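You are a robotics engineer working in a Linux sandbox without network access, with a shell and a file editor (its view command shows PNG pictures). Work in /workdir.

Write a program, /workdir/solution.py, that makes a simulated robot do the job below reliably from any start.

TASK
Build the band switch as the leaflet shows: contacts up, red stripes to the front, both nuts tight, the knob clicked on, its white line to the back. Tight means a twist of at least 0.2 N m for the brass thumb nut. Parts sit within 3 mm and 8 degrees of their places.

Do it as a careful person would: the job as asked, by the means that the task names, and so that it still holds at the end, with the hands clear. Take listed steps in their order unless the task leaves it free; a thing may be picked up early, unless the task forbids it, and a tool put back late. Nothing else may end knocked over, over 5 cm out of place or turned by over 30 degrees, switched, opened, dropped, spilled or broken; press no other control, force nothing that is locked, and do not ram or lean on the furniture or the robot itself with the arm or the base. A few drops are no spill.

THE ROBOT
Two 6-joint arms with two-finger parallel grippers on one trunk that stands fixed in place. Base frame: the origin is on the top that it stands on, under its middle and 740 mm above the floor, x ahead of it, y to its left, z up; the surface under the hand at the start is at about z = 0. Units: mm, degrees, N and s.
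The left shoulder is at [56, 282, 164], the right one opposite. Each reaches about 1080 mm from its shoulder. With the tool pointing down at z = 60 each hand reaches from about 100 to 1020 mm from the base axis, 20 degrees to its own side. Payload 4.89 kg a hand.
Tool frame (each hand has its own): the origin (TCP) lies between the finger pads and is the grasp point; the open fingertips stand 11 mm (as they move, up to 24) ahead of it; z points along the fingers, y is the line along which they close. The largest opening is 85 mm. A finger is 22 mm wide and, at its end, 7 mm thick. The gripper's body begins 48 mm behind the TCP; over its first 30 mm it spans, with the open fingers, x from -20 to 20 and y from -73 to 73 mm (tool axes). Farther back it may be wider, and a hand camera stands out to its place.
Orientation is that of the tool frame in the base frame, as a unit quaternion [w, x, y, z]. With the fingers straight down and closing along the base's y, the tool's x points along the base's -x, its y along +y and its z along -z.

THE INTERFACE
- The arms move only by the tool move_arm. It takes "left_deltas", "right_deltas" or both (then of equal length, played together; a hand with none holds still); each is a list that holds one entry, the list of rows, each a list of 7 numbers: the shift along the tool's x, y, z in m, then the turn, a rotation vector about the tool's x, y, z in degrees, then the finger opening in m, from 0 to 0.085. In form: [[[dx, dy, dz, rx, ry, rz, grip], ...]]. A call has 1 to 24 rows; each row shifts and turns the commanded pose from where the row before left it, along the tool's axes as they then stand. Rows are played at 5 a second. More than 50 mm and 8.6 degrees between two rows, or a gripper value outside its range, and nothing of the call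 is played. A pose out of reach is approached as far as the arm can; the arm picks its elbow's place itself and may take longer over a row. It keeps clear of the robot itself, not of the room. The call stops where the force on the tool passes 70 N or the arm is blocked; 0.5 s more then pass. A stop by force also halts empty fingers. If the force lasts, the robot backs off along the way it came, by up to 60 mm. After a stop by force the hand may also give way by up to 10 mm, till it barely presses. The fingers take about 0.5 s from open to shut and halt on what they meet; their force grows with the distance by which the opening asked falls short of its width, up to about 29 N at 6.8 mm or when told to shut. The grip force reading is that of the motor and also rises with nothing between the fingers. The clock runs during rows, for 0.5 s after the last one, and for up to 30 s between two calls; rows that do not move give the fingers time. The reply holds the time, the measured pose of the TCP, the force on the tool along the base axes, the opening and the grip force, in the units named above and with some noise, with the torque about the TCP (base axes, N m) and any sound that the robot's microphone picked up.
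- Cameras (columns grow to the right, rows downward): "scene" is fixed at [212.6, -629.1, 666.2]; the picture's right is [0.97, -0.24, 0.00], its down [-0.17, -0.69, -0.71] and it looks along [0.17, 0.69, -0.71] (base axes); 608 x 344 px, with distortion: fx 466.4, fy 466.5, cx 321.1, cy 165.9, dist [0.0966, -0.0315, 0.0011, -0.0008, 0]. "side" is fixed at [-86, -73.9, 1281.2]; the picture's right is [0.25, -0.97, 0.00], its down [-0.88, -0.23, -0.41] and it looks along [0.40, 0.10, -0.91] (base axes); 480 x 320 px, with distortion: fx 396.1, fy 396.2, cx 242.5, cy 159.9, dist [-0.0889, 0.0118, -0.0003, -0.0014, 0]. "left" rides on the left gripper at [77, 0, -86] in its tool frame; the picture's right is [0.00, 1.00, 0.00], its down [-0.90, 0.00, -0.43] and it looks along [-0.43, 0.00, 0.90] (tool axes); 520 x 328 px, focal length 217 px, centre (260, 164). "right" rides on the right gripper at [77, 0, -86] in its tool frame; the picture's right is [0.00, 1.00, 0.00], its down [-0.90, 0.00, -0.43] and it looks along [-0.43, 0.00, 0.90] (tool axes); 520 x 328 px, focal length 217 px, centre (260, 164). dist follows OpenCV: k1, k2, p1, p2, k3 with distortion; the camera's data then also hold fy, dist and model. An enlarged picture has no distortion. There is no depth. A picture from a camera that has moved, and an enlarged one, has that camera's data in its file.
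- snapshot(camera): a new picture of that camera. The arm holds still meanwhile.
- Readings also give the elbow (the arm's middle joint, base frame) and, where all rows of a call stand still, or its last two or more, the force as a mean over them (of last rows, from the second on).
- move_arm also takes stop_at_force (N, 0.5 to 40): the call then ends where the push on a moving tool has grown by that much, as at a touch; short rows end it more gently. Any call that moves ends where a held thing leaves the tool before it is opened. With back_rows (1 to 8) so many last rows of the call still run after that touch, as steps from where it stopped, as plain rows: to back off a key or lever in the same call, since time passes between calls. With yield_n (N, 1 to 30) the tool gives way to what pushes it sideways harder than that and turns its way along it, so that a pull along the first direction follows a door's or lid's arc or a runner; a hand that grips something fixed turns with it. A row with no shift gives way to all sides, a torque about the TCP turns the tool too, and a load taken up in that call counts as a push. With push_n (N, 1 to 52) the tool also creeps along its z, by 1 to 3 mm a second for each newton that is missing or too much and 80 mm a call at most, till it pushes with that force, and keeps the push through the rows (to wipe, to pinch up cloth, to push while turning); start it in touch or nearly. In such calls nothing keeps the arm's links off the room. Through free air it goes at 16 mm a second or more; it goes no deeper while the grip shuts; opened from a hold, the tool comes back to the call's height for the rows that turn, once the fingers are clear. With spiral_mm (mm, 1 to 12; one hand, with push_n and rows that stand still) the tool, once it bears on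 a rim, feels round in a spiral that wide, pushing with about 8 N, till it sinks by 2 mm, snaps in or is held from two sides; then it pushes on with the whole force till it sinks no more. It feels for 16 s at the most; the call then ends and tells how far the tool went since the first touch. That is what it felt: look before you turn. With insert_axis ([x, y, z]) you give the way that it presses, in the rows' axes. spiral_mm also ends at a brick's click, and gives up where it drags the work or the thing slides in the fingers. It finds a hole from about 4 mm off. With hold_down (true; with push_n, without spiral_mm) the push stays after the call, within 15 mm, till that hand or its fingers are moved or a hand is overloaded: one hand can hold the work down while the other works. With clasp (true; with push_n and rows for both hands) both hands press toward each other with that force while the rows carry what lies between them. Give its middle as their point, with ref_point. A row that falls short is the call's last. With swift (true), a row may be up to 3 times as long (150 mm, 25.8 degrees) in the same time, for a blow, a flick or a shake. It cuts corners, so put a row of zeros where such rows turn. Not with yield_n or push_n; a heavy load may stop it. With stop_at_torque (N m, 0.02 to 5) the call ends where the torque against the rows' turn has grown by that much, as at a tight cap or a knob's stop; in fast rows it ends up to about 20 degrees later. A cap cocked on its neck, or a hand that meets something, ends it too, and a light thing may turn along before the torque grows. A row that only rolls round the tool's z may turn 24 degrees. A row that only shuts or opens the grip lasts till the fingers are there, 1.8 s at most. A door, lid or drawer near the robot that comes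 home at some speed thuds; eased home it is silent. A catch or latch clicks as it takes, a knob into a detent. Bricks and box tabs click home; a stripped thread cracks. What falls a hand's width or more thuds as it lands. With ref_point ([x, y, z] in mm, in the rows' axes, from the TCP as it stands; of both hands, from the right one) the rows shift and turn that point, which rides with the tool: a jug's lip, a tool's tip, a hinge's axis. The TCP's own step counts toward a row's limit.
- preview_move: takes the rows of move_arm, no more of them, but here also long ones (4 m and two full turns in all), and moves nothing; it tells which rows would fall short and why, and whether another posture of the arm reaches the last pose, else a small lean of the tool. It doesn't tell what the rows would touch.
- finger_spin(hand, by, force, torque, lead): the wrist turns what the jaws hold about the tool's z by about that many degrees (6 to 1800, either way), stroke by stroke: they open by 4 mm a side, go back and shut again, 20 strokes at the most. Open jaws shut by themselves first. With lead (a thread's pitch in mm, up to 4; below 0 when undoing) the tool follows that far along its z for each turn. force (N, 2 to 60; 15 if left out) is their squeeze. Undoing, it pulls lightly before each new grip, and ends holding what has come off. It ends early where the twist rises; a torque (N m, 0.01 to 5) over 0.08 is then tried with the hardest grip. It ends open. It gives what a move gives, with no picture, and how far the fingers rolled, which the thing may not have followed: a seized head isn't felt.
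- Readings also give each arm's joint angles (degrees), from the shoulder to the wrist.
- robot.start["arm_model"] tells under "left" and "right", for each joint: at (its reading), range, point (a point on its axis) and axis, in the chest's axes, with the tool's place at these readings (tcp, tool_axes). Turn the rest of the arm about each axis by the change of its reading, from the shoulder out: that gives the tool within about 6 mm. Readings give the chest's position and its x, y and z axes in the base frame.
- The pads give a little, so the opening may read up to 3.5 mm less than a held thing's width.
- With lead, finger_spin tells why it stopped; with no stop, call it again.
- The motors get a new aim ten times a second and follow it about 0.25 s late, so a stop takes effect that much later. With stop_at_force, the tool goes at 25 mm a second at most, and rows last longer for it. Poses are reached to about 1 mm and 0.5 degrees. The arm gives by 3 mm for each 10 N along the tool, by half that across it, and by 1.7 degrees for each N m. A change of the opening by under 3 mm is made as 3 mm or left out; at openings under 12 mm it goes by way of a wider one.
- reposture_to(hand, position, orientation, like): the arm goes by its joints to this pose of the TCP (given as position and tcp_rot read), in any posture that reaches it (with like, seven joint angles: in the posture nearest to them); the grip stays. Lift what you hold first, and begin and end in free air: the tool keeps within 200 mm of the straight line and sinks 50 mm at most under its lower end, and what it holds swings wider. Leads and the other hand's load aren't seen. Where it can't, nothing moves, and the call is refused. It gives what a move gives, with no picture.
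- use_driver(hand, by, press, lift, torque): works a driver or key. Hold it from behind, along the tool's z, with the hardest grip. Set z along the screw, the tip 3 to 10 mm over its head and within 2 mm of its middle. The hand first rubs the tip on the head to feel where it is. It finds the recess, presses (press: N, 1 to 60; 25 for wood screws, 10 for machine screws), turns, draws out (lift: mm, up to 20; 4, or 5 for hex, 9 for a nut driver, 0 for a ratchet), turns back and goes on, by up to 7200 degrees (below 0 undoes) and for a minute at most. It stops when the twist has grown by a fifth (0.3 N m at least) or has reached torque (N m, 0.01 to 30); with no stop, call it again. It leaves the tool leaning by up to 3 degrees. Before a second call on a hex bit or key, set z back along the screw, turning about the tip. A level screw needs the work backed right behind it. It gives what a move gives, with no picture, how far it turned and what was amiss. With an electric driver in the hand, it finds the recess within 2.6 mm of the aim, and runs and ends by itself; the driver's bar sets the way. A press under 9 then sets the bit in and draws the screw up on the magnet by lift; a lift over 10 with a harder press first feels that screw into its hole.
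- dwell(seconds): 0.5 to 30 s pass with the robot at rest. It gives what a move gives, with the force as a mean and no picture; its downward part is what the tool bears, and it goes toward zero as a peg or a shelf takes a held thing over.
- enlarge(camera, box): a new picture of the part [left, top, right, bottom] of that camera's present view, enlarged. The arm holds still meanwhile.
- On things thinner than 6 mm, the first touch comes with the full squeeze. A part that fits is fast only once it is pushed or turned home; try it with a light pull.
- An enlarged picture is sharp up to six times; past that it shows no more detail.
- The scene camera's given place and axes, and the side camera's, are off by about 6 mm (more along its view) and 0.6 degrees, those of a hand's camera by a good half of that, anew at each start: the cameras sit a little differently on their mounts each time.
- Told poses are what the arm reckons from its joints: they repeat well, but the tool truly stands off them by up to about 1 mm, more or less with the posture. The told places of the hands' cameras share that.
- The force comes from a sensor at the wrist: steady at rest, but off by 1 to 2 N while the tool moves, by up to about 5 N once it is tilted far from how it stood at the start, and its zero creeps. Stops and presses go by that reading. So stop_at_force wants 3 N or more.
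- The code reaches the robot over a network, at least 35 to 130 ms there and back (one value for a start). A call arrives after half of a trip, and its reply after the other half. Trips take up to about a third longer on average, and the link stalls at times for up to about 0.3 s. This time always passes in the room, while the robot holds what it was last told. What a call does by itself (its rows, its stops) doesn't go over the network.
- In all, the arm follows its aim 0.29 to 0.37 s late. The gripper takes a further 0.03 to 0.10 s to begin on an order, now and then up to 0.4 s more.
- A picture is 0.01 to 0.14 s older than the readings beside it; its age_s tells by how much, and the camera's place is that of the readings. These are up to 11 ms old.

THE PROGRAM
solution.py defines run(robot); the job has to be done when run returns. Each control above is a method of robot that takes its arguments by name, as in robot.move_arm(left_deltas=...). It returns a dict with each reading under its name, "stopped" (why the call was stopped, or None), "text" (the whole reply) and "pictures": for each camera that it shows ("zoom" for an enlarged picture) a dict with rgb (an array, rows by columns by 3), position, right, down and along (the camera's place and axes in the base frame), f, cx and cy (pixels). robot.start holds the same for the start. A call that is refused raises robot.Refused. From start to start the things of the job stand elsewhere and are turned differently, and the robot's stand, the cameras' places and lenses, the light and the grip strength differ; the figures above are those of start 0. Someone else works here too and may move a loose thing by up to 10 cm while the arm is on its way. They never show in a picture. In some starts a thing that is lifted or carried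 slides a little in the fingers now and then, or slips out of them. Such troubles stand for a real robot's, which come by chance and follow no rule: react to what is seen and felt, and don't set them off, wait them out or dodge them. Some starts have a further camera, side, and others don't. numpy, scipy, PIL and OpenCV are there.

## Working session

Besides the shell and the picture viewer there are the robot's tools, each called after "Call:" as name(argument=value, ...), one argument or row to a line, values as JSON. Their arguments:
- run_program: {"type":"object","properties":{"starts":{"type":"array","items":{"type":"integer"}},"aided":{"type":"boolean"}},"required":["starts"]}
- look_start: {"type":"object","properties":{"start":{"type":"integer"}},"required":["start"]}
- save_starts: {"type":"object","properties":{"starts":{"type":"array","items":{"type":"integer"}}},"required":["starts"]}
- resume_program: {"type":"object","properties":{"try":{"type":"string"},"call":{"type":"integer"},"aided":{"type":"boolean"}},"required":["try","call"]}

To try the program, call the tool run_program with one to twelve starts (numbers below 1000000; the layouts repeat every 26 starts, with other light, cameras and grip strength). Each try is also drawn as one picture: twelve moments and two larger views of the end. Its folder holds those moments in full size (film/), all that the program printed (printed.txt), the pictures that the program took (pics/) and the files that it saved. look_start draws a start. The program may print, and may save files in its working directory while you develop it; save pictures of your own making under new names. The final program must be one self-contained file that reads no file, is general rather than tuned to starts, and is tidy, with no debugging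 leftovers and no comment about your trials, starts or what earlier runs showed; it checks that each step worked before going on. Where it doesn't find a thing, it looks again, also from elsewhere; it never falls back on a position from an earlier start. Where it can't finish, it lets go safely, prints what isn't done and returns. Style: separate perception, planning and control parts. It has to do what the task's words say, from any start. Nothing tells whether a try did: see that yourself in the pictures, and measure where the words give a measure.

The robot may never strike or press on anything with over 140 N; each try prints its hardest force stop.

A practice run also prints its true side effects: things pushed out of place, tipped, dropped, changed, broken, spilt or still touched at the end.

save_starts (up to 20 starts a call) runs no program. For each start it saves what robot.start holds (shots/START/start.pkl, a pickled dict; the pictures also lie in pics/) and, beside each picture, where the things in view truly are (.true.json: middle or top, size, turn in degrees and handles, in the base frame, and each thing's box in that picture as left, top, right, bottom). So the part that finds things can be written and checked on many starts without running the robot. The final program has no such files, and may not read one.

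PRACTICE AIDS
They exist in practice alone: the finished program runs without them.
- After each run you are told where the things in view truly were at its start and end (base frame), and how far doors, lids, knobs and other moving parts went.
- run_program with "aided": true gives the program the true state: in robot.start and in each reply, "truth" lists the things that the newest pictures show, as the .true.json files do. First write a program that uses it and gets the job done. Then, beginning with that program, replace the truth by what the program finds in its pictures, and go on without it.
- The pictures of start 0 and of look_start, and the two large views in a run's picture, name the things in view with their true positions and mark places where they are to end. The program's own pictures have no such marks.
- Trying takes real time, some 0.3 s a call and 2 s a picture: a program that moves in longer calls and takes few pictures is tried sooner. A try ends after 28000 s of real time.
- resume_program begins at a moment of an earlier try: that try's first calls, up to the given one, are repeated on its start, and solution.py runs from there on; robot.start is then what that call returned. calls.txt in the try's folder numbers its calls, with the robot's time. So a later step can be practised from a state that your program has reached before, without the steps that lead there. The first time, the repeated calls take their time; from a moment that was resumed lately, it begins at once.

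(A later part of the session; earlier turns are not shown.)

Call:
run_program(
  starts=[312,313,314,315,316,317,318,319,320,321,322,307],
  aided=false,
)

```text
start 312: the program ran to its end; ended at 853 s after 361 calls; force stops 0; side effects: none; picture: runs/036_start312/film.png
truly, at the start (base frame, mm): white wafer middle [337.0, 236.0, 21.0], turned -72.0 degrees; brown wafer middle [253.0, 209.0, 21.0], turned -72.0 degrees; blue dial plate middle [421.0, 262.0, 20.0], turned -72.0 degrees; long white spacer middle [428.0, -124.0, 18.0], turned -74.0 degrees; short brass spacer middle [441.0, -172.0, 15.0], turned -74.0 degrees; long white spacer middle [454.0, -220.0, 18.0], turned -74.0 degrees; long white spacer middle [375.0, -139.0, 18.0], turned -74.0 degrees; short brass spacer middle [388.0, -187.0, 15.0], turned -74.0 degrees; long white spacer middle [401.0, -235.0, 18.0], turned -74.0 degrees; brass thumb nut middle [408.0, -52.0, 7.0], turned -73.0 degrees; brass thumb nut middle [220.0, -93.0, 7.0], turned -88.0 degrees; pointer knob middle [222.0, -163.0, 11.0], turned -104.0 degrees; leaflet middle [634.0, 50.0, 133.0], turned -90.0 degrees; peg board middle [414.0, -180.0, 9.0], turned -74.0 degrees; wafer rest middle [337.0, 236.0, 9.0], turned -72.0 degrees; switch frame middle [300.0, 50.0, 55.0], turned -90.0 degrees
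truly, at the end (base frame, mm): white wafer middle [300.0, 50.0, 30.0], turned -89.0 degrees; brown wafer middle [300.0, 50.0, 55.0], turned -90.0 degrees; blue dial plate middle [300.0, 50.0, 79.0], turned -90.0 degrees; long white spacer middle [300.0, 90.0, 68.0], turned -71.0 degrees; short brass spacer middle [300.0, 10.0, 21.0], turned -70.0 degrees; long white spacer middle [300.0, 10.0, 43.0], turned -74.0 degrees; long white spacer middle [300.0, 10.0, 68.0], turned -70.0 degrees; short brass spacer middle [300.0, 90.0, 21.0], turned -68.0 degrees; long white spacer middle [300.0, 90.0, 43.0], turned -71.0 degrees; brass thumb nut middle [300.0, 10.0, 87.0], turned -117.0 degrees; brass thumb nut middle [300.0, 90.0, 87.0], turned -155.0 degrees; pointer knob middle [300.0, 50.0, 98.0], turned -90.0 degrees; peg board middle [415.0, -180.0, 9.0], turned -74.0 degrees
The band switch is built.

start 313: the program ran to its end; ended at 880 s after 372 calls; force stops 0; side effects: none; picture: runs/036_start313/film.png
truly, at the start (base frame, mm): white wafer middle [255.0, 213.0, 21.0], turned -70.0 degrees; brown wafer middle [172.0, 183.0, 21.0], turned -70.0 degrees; blue dial plate middle [338.0, 244.0, 20.0], turned -70.0 degrees; long white spacer middle [460.0, -125.0, 18.0], turned -104.0 degrees; short brass spacer middle [448.0, -173.0, 15.0], turned -104.0 degrees; long white spacer middle [437.0, -222.0, 18.0], turned -104.0 degrees; long white spacer middle [407.0, -112.0, 18.0], turned -104.0 degrees; short brass spacer middle [395.0, -160.0, 15.0], turned -104.0 degrees; long white spacer middle [383.0, -209.0, 18.0], turned -104.0 degrees; brass thumb nut middle [287.0, -99.0, 7.0], turned -108.0 degrees; brass thumb nut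 middle [179.0, -119.0, 7.0], turned -94.0 degrees; pointer knob middle [314.0, -180.0, 11.0], turned -94.0 degrees; leaflet middle [634.0, 50.0, 133.0], turned -90.0 degrees; peg board middle [422.0, -167.0, 9.0], turned -104.0 degrees; switch frame middle [300.0, 50.0, 55.0], turned -90.0 degrees; wafer rest middle [255.0, 213.0, 9.0], turned -70.0 degrees
truly, at the end (base frame, mm): white wafer middle [300.0, 49.0, 30.0], turned -89.0 degrees; brown wafer middle [300.0, 50.0, 55.0], turned -90.0 degrees; blue dial plate middle [301.0, 49.0, 79.0], turned -90.0 degrees; long white spacer middle [300.0, 90.0, 43.0], turned -106.0 degrees; short brass spacer middle [300.0, 10.0, 21.0], turned -112.0 degrees; long white spacer middle [300.0, 10.0, 43.0], turned -103.0 degrees; long white spacer middle [300.0, 89.0, 68.0], turned -105.0 degrees; long white spacer middle [300.0, 10.0, 68.0], turned -107.0 degrees; brass thumb nut middle [301.0, 10.0, 87.0], turned -167.0 degrees; brass thumb nut middle [300.0, 90.0, 87.0], turned -145.0 degrees; pointer knob middle [300.0, 50.0, 98.0], turned -90.0 degrees; peg board middle [422.0, -167.0, 9.0], turned -104.0 degrees
The band switch is built.

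start 314: the program ran to its end; ended at 877 s after 360 calls; force stops 0; side effects: none; picture: runs/036_start314/film.png
truly, at the start (base frame, mm): white wafer middle [330.0, 276.0, 21.0], turned -104.0 degrees; brown wafer middle [244.0, 296.0, 21.0], turned -104.0 degrees; blue dial plate middle [416.0, 255.0, 20.0], turned -104.0 degrees; long white spacer middle [445.0, -58.0, 18.0], turned -73.0 degrees; short brass spacer middle [460.0, -106.0, 15.0], turned -73.0 degrees; long white spacer middle [475.0, -154.0, 18.0], turned -73.0 degrees; long white spacer middle [392.0, -75.0, 18.0], turned -73.0 degrees; short brass spacer middle [407.0, -122.0, 15.0], turned -73.0 degrees; long white spacer middle [422.0, -170.0, 18.0], turned -73.0 degrees; brass thumb nut middle [275.0, -70.0, 7.0], turned -94.0 degrees; brass thumb nut middle [212.0, -166.0, 7.0], turned -96.0 degrees; pointer knob middle [292.0, -220.0, 11.0], turned -78.0 degrees; leaflet middle [634.0, 50.0, 133.0], turned -90.0 degrees; peg board middle [434.0, -114.0, 9.0], turned -73.0 degrees; wafer rest middle [330.0, 276.0, 9.0], turned -104.0 degrees; switch part carton middle [670.0, 520.0, 35.0], turned -85.0 degrees
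truly, at the end (base frame, mm): white wafer middle [301.0, 50.0, 30.0], turned -91.0 degrees; brown wafer middle [300.0, 50.0, 55.0], turned -90.0 degrees; blue dial plate middle [301.0, 50.0, 79.0], turned -90.0 degrees; long white spacer middle [301.0, 10.0, 68.0], turned -71.0 degrees; short brass spacer middle [300.0, 10.0, 21.0], turned -70.0 degrees; long white spacer middle [300.0, 9.0, 43.0], turned -70.0 degrees; long white spacer middle [301.0, 90.0, 43.0], turned -72.0 degrees; short brass spacer middle [300.0, 89.0, 21.0], turned -64.0 degrees; long white spacer middle [301.0, 89.0, 68.0], turned -71.0 degrees; brass thumb nut middle [301.0, 10.0, 87.0], turned -154.0 degrees; brass thumb nut middle [300.0, 90.0, 87.0], turned -157.0 degrees; pointer knob middle [300.0, 50.0, 98.0], turned -90.0 degrees; peg board middle [433.0, -115.0, 9.0], turned -73.0 degrees
The band switch is built.

start 315: the program ran to its end; ended at 902 s after 359 calls; force stops 0; side effects: none; picture: runs/036_start315/film.png
truly, at the start (base frame, mm): white wafer middle [260.0, 225.0, 21.0], turned -109.0 degrees; brown wafer middle [177.0, 254.0, 21.0], turned -109.0 degrees; blue dial plate middle [344.0, 196.0, 20.0], turned -109.0 degrees; long white spacer middle [437.0, -88.0, 18.0], turned -88.0 degrees; short brass spacer middle [438.0, -138.0, 15.0], turned -88.0 degrees; long white spacer middle [440.0, -188.0, 18.0], turned -88.0 degrees; long white spacer middle [382.0, -90.0, 18.0], turned -88.0 degrees; short brass spacer middle [383.0, -140.0, 15.0], turned -88.0 degrees; long white spacer middle [385.0, -190.0, 18.0], turned -88.0 degrees; brass thumb nut middle [205.0, -6.0, 7.0], turned -54.0 degrees; brass thumb nut middle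 [252.0, -154.0, 7.0], turned -105.0 degrees; pointer knob middle [319.0, -244.0, 11.0], turned -111.0 degrees; leaflet middle [623.0, 3.0, 133.0], turned -90.0 degrees; peg board middle [411.0, -139.0, 9.0], turned -88.0 degrees; switch part carton middle [670.0, 520.0, 35.0], turned -85.0 degrees; switch frame middle [300.0, 50.0, 55.0], turned -90.0 degrees
truly, at the end (base frame, mm): white wafer middle [300.0, 49.0, 30.0], turned -90.0 degrees; brown wafer middle [301.0, 50.0, 55.0], turned -90.0 degrees; blue dial plate middle [300.0, 50.0, 79.0], turned -90.0 degrees; long white spacer middle [301.0, 10.0, 68.0], turned -88.0 degrees; short brass spacer middle [301.0, 10.0, 21.0], turned -87.0 degrees; long white spacer middle [300.0, 89.0, 68.0], turned -87.0 degrees; long white spacer middle [300.0, 10.0, 43.0], turned -87.0 degrees; short brass spacer middle [299.0, 90.0, 21.0], turned -87.0 degrees; long white spacer middle [300.0, 90.0, 43.0], turned -87.0 degrees; brass thumb nut middle [300.0, 10.0, 87.0], turned -92.0 degrees; brass thumb nut middle [300.0, 90.0, 87.0], turned -165.0 degrees; pointer knob middle [300.0, 50.0, 98.0], turned -90.0 degrees; peg board middle [410.0, -139.0, 9.0], turned -88.0 degrees
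The band switch is built.

start 316: the program ran to its end; ended at 856 s after 351 calls; force stops 0; side effects: none; picture: runs/036_start316/film.png
truly, at the start (base frame, mm): white wafer middle [283.0, 285.0, 21.0], turned -97.0 degrees; brown wafer middle [196.0, 295.0, 21.0], turned -97.0 degrees; blue dial plate middle [371.0, 275.0, 20.0], turned -97.0 degrees; long white spacer middle [429.0, -149.0, 18.0], turned -81.0 degrees; short brass spacer middle [438.0, -198.0, 15.0], turned -81.0 degrees; long white spacer middle [446.0, -248.0, 18.0], turned -81.0 degrees; long white spacer middle [375.0, -158.0, 18.0], turned -81.0 degrees; short brass spacer middle [383.0, -207.0, 15.0], turned -81.0 degrees; long white spacer middle [391.0, -257.0, 18.0], turned -81.0 degrees; brass thumb nut middle [218.0, -65.0, 7.0], turned -113.0 degrees; brass thumb nut middle [421.0, -87.0, 7.0], turned -123.0 degrees; pointer knob middle [279.0, -187.0, 11.0], turned -81.0 degrees; switch part carton middle [670.0, 520.0, 35.0], turned -85.0 degrees; leaflet middle [623.0, 8.0, 133.0], turned -90.0 degrees; peg board middle [410.0, -203.0, 9.0], turned -81.0 degrees; wafer rest middle [283.0, 285.0, 9.0], turned -97.0 degrees
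truly, at the end (base frame, mm): white wafer middle [300.0, 49.0, 30.0], turned -89.0 degrees; brown wafer middle [300.0, 50.0, 55.0], turned -90.0 degrees; blue dial plate middle [300.0, 50.0, 79.0], turned -89.0 degrees; short brass spacer middle [301.0, 10.0, 21.0], turned -80.0 degrees; long white spacer middle [301.0, 10.0, 43.0], turned -79.0 degrees; long white spacer middle [301.0, 10.0, 68.0], turned -79.0 degrees; brass thumb nut middle [300.0, 90.0, 87.0], turned 179.0 degrees; brass thumb nut middle [300.0, 10.0, 87.0], turned -174.0 degrees; pointer knob middle [300.0, 50.0, 98.0], turned -89.0 degrees; peg board middle [410.0, -203.0, 9.0], turned -81.0 degrees
The band switch is built.

start 317: the program ran to its end; ended at 876 s after 357 calls; force stops 0; side effects: none; picture: runs/036_start317/film.png
truly, at the start (base frame, mm): white wafer middle [295.0, 273.0, 21.0], turned -80.0 degrees; brown wafer middle [209.0, 257.0, 21.0], turned -80.0 degrees; blue dial plate middle [382.0, 289.0, 20.0], turned -80.0 degrees; long white spacer middle [482.0, -161.0, 18.0], turned -115.0 degrees; short brass spacer middle [460.0, -207.0, 15.0], turned -115.0 degrees; long white spacer middle [439.0, -252.0, 18.0], turned -115.0 degrees; long white spacer middle [432.0, -138.0, 18.0], turned -115.0 degrees; short brass spacer middle [411.0, -183.0, 15.0], turned -115.0 degrees; long white spacer middle [389.0, -228.0, 18.0], turned -115.0 degrees; brass thumb nut middle [214.0, -109.0, 7.0], turned -90.0 degrees; brass thumb nut middle [281.0, -82.0, 7.0], turned -99.0 degrees; pointer knob middle [301.0, -160.0, 11.0], turned -94.0 degrees; leaflet middle [629.0, 41.0, 133.0], turned -89.0 degrees; peg board middle [435.0, -195.0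, 9.0], turned -115.0 degrees; wafer rest middle [295.0, 273.0, 9.0], turned -80.0 degrees; switch frame middle [300.0, 50.0, 55.0], turned -90.0 degrees
truly, at the end (base frame, mm): white wafer middle [300.0, 49.0, 30.0], turned -90.0 degrees; brown wafer middle [300.0, 49.0, 55.0], turned -90.0 degrees; blue dial plate middle [300.0, 49.0, 79.0], turned -90.0 degrees; long white spacer middle [299.0, 89.0, 43.0], turned -114.0 degrees; short brass spacer middle [300.0, 10.0, 21.0], turned -112.0 degrees; long white spacer middle [300.0, 10.0, 68.0], turned -115.0 degrees; long white spacer middle [300.0, 10.0, 43.0], turned -115.0 degrees; short brass spacer middle [299.0, 89.0, 21.0], turned -114.0 degrees; long white spacer middle [300.0, 89.0, 68.0], turned -114.0 degrees; brass thumb nut middle [300.0, 90.0, 87.0], turned -166.0 degrees; brass thumb nut middle [300.0, 10.0, 87.0], turned -149.0 degrees; pointer knob middle [300.0, 50.0, 98.0], turned -91.0 degrees; peg board middle [436.0, -195.0, 9.0], turned -115.0 degrees
The band switch is built.

start 318: the program ran to its end; ended at 890 s after 371 calls; force stops 0; side effects: none; picture: runs/036_start318/film.png
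truly, at the start (base frame, mm): white wafer middle [309.0, 304.0, 21.0], turned -123.0 degrees; brown wafer middle [235.0, 351.0, 21.0], turned -123.0 degrees; blue dial plate middle [383.0, 256.0, 20.0], turned -123.0 degrees; long white spacer middle [457.0, -106.0, 18.0], turned -101.0 degrees; short brass spacer middle [447.0, -155.0, 15.0], turned -101.0 degrees; long white spacer middle [437.0, -204.0, 18.0], turned -101.0 degrees; long white spacer middle [403.0, -95.0, 18.0], turned -101.0 degrees; short brass spacer middle [393.0, -144.0, 15.0], turned -101.0 degrees; long white spacer middle [384.0, -193.0, 18.0], turned -101.0 degrees; brass thumb nut middle [318.0, -85.0, 7.0], turned -96.0 degrees; brass thumb nut middle [233.0, -71.0, 7.0], turned -73.0 degrees; pointer knob middle [248.0, -171.0, 11.0], turned -54.0 degrees; leaflet middle [628.0, 50.0, 133.0], turned -90.0 degrees; peg board middle [420.0, -149.0, 9.0], turned -101.0 degrees; switch part carton middle [670.0, 520.0, 35.0], turned -85.0 degrees; wafer rest middle [309.0, 304.0, 9.0], turned -123.0 degrees
truly, at the end (base frame, mm): white wafer middle [299.0, 50.0, 30.0], turned -90.0 degrees; brown wafer middle [299.0, 50.0, 55.0], turned -90.0 degrees; blue dial plate middle [300.0, 50.0, 79.0], turned -90.0 degrees; long white spacer middle [299.0, 10.0, 43.0], turned -103.0 degrees; short brass spacer middle [299.0, 10.0, 21.0], turned -103.0 degrees; long white spacer middle [300.0, 90.0, 43.0], turned -103.0 degrees; long white spacer middle [300.0, 10.0, 68.0], turned -102.0 degrees; short brass spacer middle [300.0, 89.0, 21.0], turned -102.0 degrees; long white spacer middle [300.0, 89.0, 68.0], turned -103.0 degrees; brass thumb nut middle [299.0, 10.0, 87.0], turned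 -159.0 degrees; brass thumb nut middle [299.0, 90.0, 87.0], turned -153.0 degrees; pointer knob middle [299.0, 50.0, 98.0], turned -91.0 degrees; peg board middle [420.0, -149.0, 9.0], turned -101.0 degrees
The band switch is built.

start 319: the program ran to its end; ended at 852 s after 362 calls; force stops 0; side effects: none; picture: runs/036_start319/film.png
truly, at the start (base frame, mm): white wafer middle [251.0, 261.0, 21.0], turned -104.0 degrees; brown wafer middle [166.0, 283.0, 21.0], turned -104.0 degrees; blue dial plate middle [337.0, 239.0, 20.0], turned -104.0 degrees; long white spacer middle [423.0, -114.0, 18.0], turned -91.0 degrees; short brass spacer middle [422.0, -164.0, 15.0], turned -91.0 degrees; long white spacer middle [421.0, -214.0, 18.0], turned -91.0 degrees; long white spacer middle [368.0, -113.0, 18.0], turned -91.0 degrees; short brass spacer middle [367.0, -163.0, 15.0], turned -91.0 degrees; long white spacer middle [367.0, -213.0, 18.0], turned -91.0 degrees; brass thumb nut middle [203.0, -24.0, 7.0], turned -118.0 degrees; brass thumb nut middle [265.0, -106.0, 7.0], turned -120.0 degrees; pointer knob middle [284.0, -169.0, 11.0], turned -98.0 degrees; leaflet middle [624.0, 52.0, 133.0], turned -90.0 degrees; switch part carton middle [670.0, 520.0, 35.0], turned -85.0 degrees; peg board middle [395.0, -163.0, 9.0], turned -91.0 degrees; switch frame middle [300.0, 50.0, 55.0], turned -90.0 degrees
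truly, at the end (base frame, mm): white wafer middle [300.0, 49.0, 30.0], turned -89.0 degrees; brown wafer middle [300.0, 50.0, 55.0], turned -89.0 degrees; blue dial plate middle [300.0, 50.0, 79.0], turned -90.0 degrees; long white spacer middle [300.0, 10.0, 43.0], turned -91.0 degrees; short brass spacer middle [300.0, 89.0, 21.0], turned -91.0 degrees; long white spacer middle [300.0, 90.0, 43.0], turned -91.0 degrees; long white spacer middle [300.0, 90.0, 68.0], turned -73.0 degrees; short brass spacer middle [301.0, 10.0, 21.0], turned -90.0 degrees; long white spacer middle [301.0, 10.0, 68.0], turned -91.0 degrees; brass thumb nut middle [300.0, 10.0, 87.0], turned -163.0 degrees; brass thumb nut middle [300.0, 90.0, 87.0], turned 152.0 degrees; pointer knob middle [300.0, 50.0, 98.0], turned -90.0 degrees; peg board middle [395.0, -163.0, 9.0], turned -91.0 degrees
The band switch is built.

start 320: the program ran to its end; ended at 844 s after 363 calls; force stops 0; side effects: none; picture: runs/036_start320/film.png
truly, at the start (base frame, mm): white wafer middle [322.0, 261.0, 21.0], turned -79.0 degrees; brown wafer middle [235.0, 244.0, 21.0], turned -79.0 degrees; blue dial plate middle [408.0, 278.0, 20.0], turned -79.0 degrees; long white spacer middle [435.0, -61.0, 18.0], turned -88.0 degrees; short brass spacer middle [437.0, -111.0, 15.0], turned -88.0 degrees; long white spacer middle [439.0, -161.0, 18.0], turned -88.0 degrees; long white spacer middle [380.0, -63.0, 18.0], turned -88.0 degrees; short brass spacer middle [382.0, -113.0, 15.0], turned -88.0 degrees; long white spacer middle [384.0, -163.0, 18.0], turned -88.0 degrees; brass thumb nut middle [184.0, 2.0, 7.0], turned -101.0 degrees; brass thumb nut middle [316.0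, -163.0, 7.0], turned -85.0 degrees; pointer knob middle [251.0, -241.0, 11.0], turned -80.0 degrees; switch part carton middle [670.0, 520.0, 35.0], turned -85.0 degrees; peg board middle [410.0, -112.0, 9.0], turned -88.0 degrees; leaflet middle [625.0, 67.0, 133.0], turned -90.0 degrees; wafer rest middle [322.0, 261.0, 9.0], turned -79.0 degrees
truly, at the end (base frame, mm): white wafer middle [301.0, 50.0, 30.0], turned -90.0 degrees; brown wafer middle [301.0, 50.0, 55.0], turned -90.0 degrees; blue dial plate middle [300.0, 50.0, 79.0], turned -89.0 degrees; short brass spacer middle [301.0, 10.0, 21.0], turned -85.0 degrees; long white spacer middle [301.0, 10.0, 43.0], turned -86.0 degrees; long white spacer middle [301.0, 10.0, 68.0], turned -87.0 degrees; long white spacer middle [300.0, 90.0, 68.0], turned -87.0 degrees; brass thumb nut middle [300.0, 10.0, 87.0], turned -151.0 degrees; brass thumb nut middle [300.0, 90.0, 87.0], turned -136.0 degrees; pointer knob middle [300.0, 50.0, 98.0], turned -90.0 degrees; peg board middle [410.0, -112.0, 9.0], turned -88.0 degrees
The band switch is built.

start 321: the program ran to its end; ended at 889 s after 358 calls; force stops 0; side effects: none; picture: runs/036_start321/film.png
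truly, at the start (base frame, mm): white wafer middle [294.0, 283.0, 21.0], turned -69.0 degrees; brown wafer middle [212.0, 251.0, 21.0], turned -69.0 degrees; blue dial plate middle [377.0, 314.0, 20.0], turned -69.0 degrees; long white spacer middle [436.0, -91.0, 18.0], turned -93.0 degrees; short brass spacer middle [433.0, -141.0, 15.0], turned -93.0 degrees; long white spacer middle [430.0, -191.0, 18.0], turned -93.0 degrees; long white spacer middle [381.0, -88.0, 18.0], turned -93.0 degrees; short brass spacer middle [378.0, -138.0, 15.0], turned -93.0 degrees; long white spacer middle [375.0, -188.0, 18.0], turned -93.0 degrees; brass thumb nut middle [250.0, -126.0, 7.0], turned -70.0 degrees; brass thumb nut middle [257.0, -61.0, 7.0], turned -92.0 degrees; pointer knob middle [186.0, -115.0, 11.0], turned -73.0 degrees; leaflet middle [627.0, 2.0, 133.0], turned -92.0 degrees; peg board middle [406.0, -140.0, 9.0], turned -93.0 degrees; switch part carton middle [670.0, 520.0, 35.0], turned -85.0 degrees; wafer rest middle [294.0, 283.0, 9.0], turned -69.0 degrees
truly, at the end (base frame, mm): white wafer middle [300.0, 50.0, 30.0], turned -91.0 degrees; brown wafer middle [300.0, 50.0, 55.0], turned -91.0 degrees; blue dial plate middle [299.0, 50.0, 79.0], turned -90.0 degrees; long white spacer middle [300.0, 89.0, 68.0], turned -94.0 degrees; short brass spacer middle [299.0, 9.0, 21.0], turned -94.0 degrees; long white spacer middle [300.0, 89.0, 43.0], turned -94.0 degrees; long white spacer middle [299.0, 10.0, 68.0], turned -94.0 degrees; short brass spacer middle [300.0, 90.0, 21.0], turned -92.0 degrees; long white spacer middle [299.0, 10.0, 43.0], turned -93.0 degrees; brass thumb nut middle [300.0, 90.0, 87.0], turned -73.0 degrees; brass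 thumb nut middle [300.0, 10.0, 87.0], turned -143.0 degrees; pointer knob middle [300.0, 50.0, 98.0], turned -90.0 degrees; peg board middle [406.0, -139.0, 9.0], turned -93.0 degrees
The band switch is built.

start 322: the program ran to its end; ended at 896 s after 363 calls; force stops 0; side effects: none; picture: runs/036_start322/film.png
truly, at the start (base frame, mm): white wafer middle [248.0, 211.0, 21.0], turned -68.0 degrees; brown wafer middle [166.0, 178.0, 21.0], turned -68.0 degrees; blue dial plate middle [330.0, 243.0, 20.0], turned -68.0 degrees; long white spacer middle [436.0, -100.0, 18.0], turned -74.0 degrees; short brass spacer middle [450.0, -148.0, 15.0], turned -74.0 degrees; long white spacer middle [464.0, -196.0, 18.0], turned -74.0 degrees; long white spacer middle [383.0, -115.0, 18.0], turned -74.0 degrees; short brass spacer middle [397.0, -163.0, 15.0], turned -74.0 degrees; long white spacer middle [411.0, -211.0, 18.0], turned -74.0 degrees; brass thumb nut middle [249.0, -108.0, 7.0], turned -127.0 degrees; brass thumb nut middle [281.0, -189.0, 7.0], turned -67.0 degrees; pointer knob middle [281.0, -249.0, 11.0], turned -75.0 degrees; leaflet middle [634.0, 0.0, 133.0], turned -90.0 degrees; switch part carton middle [670.0, 470.0, 35.0], turned -85.0 degrees; peg board middle [423.0, -156.0, 9.0], turned -74.0 degrees
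truly, at the end (base frame, mm): white wafer middle [300.0, -1.0, 30.0], turned -90.0 degrees; brown wafer middle [300.0, 0.0, 55.0], turned -90.0 degrees; blue dial plate middle [300.0, -1.0, 79.0], turned -90.0 degrees; long white spacer middle [300.0, 39.0, 43.0], turned -71.0 degrees; short brass spacer middle [300.0, 39.0, 21.0], turned -69.0 degrees; long white spacer middle [300.0, -40.0, 43.0], turned -71.0 degrees; long white spacer middle [300.0, -40.0, 68.0], turned -73.0 degrees; short brass spacer middle [300.0, -40.0, 21.0], turned -67.0 degrees; long white spacer middle [300.0, 39.0, 68.0], turned -70.0 degrees; brass thumb nut middle [301.0, -40.0, 87.0], turned -130.0 degrees; pointer knob middle [300.0, 0.0, 98.0], turned -90.0 degrees; peg board middle [424.0, -156.0, 9.0], turned -74.0 degrees
The band switch is built.

start 307: the program ran to its end; ended at 877 s after 349 calls; force stops 0; side effects: none; picture: runs/036_start307/film.png
truly, at the start (base frame, mm): white wafer middle [366.0, 256.0, 21.0], turned -112.0 degrees; brown wafer middle [284.0, 289.0, 21.0], turned -112.0 degrees; blue dial plate middle [448.0, 224.0, 20.0], turned -112.0 degrees; long white spacer middle [462.0, -81.0, 18.0], turned -98.0 degrees; short brass spacer middle [455.0, -131.0, 15.0], turned -98.0 degrees; long white spacer middle [448.0, -180.0, 18.0], turned -98.0 degrees; long white spacer middle [408.0, -74.0, 18.0], turned -98.0 degrees; short brass spacer middle [401.0, -123.0, 15.0], turned -98.0 degrees; long white spacer middle [394.0, -173.0, 18.0], turned -98.0 degrees; brass thumb nut middle [251.0, -121.0, 7.0], turned -108.0 degrees; brass thumb nut middle [300.0, -103.0, 7.0], turned -82.0 degrees; pointer knob middle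 [194.0, -223.0, 11.0], turned -56.0 degrees; leaflet middle [625.0, 52.0, 133.0], turned -89.0 degrees; peg board middle [428.0, -127.0, 9.0], turned -98.0 degrees; wafer rest middle [366.0, 256.0, 9.0], turned -112.0 degrees; switch frame middle [300.0, 50.0, 55.0], turned -90.0 degrees
truly, at the end (base frame, mm): white wafer middle [301.0, 50.0, 30.0], turned -90.0 degrees; brown wafer middle [300.0, 51.0, 55.0], turned -90.0 degrees; blue dial plate middle [301.0, 51.0, 79.0], turned -90.0 degrees; long white spacer middle [301.0, 11.0, 43.0], turned -99.0 degrees; short brass spacer middle [300.0, 11.0, 21.0], turned -118.0 degrees; long white spacer middle [301.0, 11.0, 68.0], turned -99.0 degrees; long white spacer middle [300.0, 90.0, 68.0], turned -98.0 degrees; short brass spacer middle [300.0, 90.0, 21.0], turned -98.0 degrees; long white spacer middle [300.0, 91.0, 43.0], turned -99.0 degrees; brass thumb nut middle [300.0, 90.0, 87.0], turned 166.0 degrees; brass thumb nut middle [300.0, 10.0, 87.0], turned 162.0 degrees; pointer knob middle [300.0, 50.0, 98.0], turned -90.0 degrees; peg board middle [428.0, -127.0, 9.0], turned -98.0 degrees
The band switch is built.
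```

```bash
cd /workdir && cmp solution.py solution_v2.py && wc -l solution.py && ls runs | tail -15 && grep -n -i -E "truth|debug|open\(|pickle|start [0-9]|run 0" solution.py | head
```

```text
1252 solution.py
035_start106
035_start107
035_start108
036_start307
036_start312
036_start313
036_start314
036_start315
036_start316
036_start317
036_start318
036_start319
036_start320
036_start321
036_start322
```

```bash
cd /workdir && ls runs/036_start316 runs/036_start316/film && cat runs/036_start316/printed.txt | tail -40
```

```text
runs/036_start316:
calls.txt
film
film.png
pics
printed.txt
solution.py

runs/036_start316/film:
00_0s.png
01_21s.png
02_53s.png
03_101s.png
04_130s.png
05_166s.png
06_210s.png
07_264s.png
08_330s.png
09_491s.png
10_704s.png
11_856s.png
The band switch is built.
```

View /workdir/runs/036_start316/film.png

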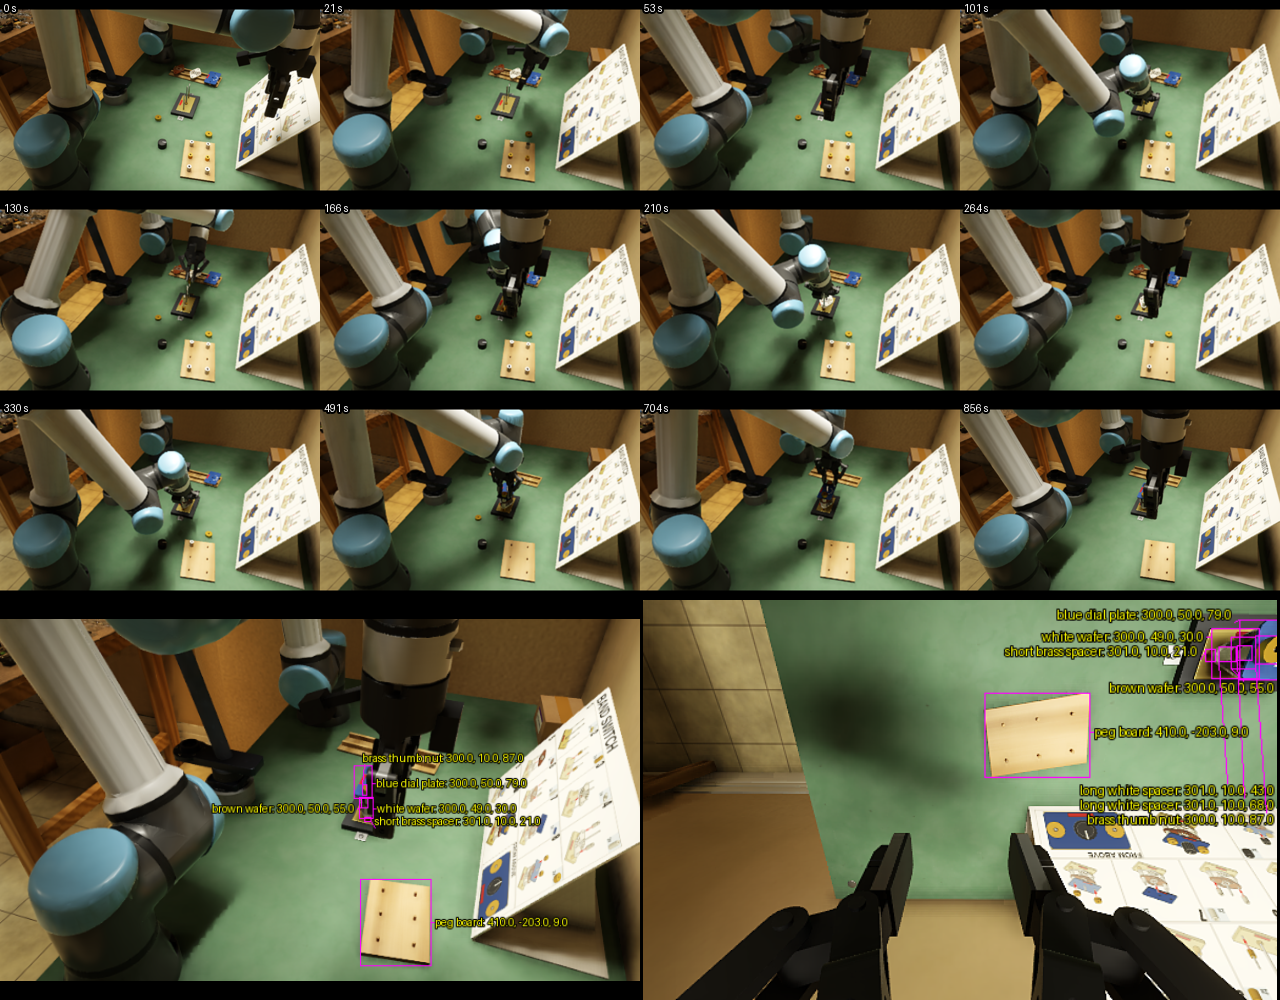

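View /workdir/runs/036_start322/film.png

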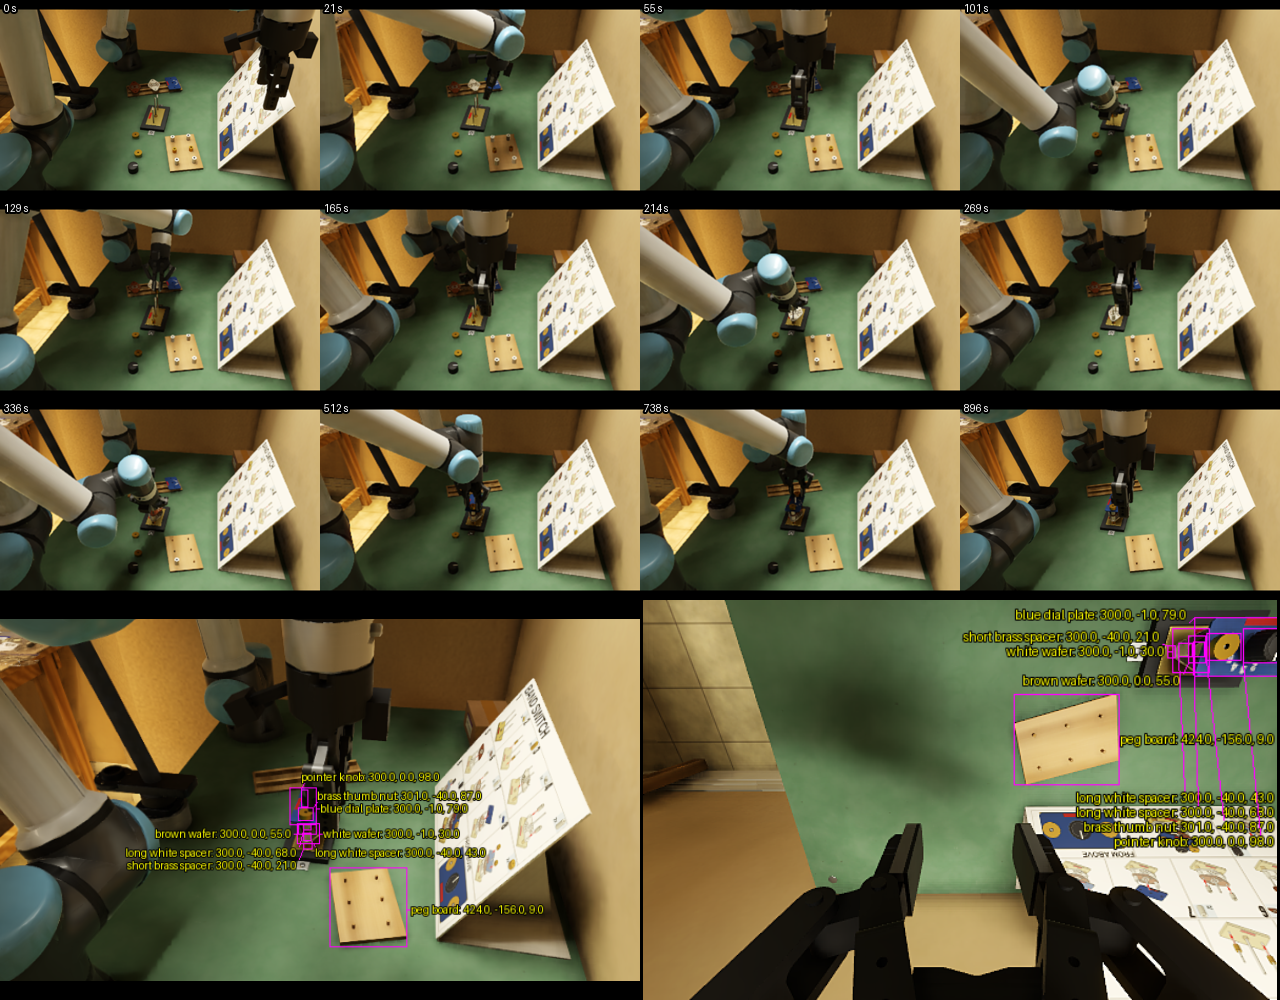

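```bash
cd /workdir && for s in 313 316 320 322; do echo $s; ls runs/036_start$s/pics | grep png | tail -5; done; tail -12 runs/036_start316/calls.txt | cut -c1-220
```

```text
313
395_zoom.png
397_zoom.png
404_zoom.png
412_zoom.png
418_zoom.png
316
373_zoom.png
375_zoom.png
381_zoom.png
389_zoom.png
395_zoom.png
320
381_zoom.png
383_zoom.png
391_zoom.png
399_zoom.png
405_zoom.png
322
383_zoom.png
389_zoom.png
393_zoom.png
401_zoom.png
408_zoom.png
340 837.9 s move_arm
341 838.0 s preview_move
342 839.9 s move_arm
343 839.9 s enlarge
344 842.5 s move_arm
345 846.7 s move_arm
346 847.8 s move_arm
347 847.9 s preview_move
348 850.1 s move_arm
349 850.2 s enlarge
350 851.4 s move_arm
351 856.0 s move_arm
```

```bash
cd /workdir && python3 -c "
from PIL import Image, ImageDraw
import glob
ss=[313,316,320,322]
W=Image.new('RGB',(4*400,2*400))
for i,s in enumerate(ss):
    fs=sorted(glob.glob(f'runs/036_start{s}/pics/*_zoom.png'))[-2:]
    for j,f in enumerate(fs):
        im=Image.open(f).convert('RGB'); im.thumbnail((400,400))
        ImageDraw.Draw(im).text((4,4),f'{s} '+f.split('/')[-1],fill=(255,255,0))
        W.paste(im,(i*400,j*400))
W.save('/tmp/end036.png')
"
```

```text
(no output)
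```

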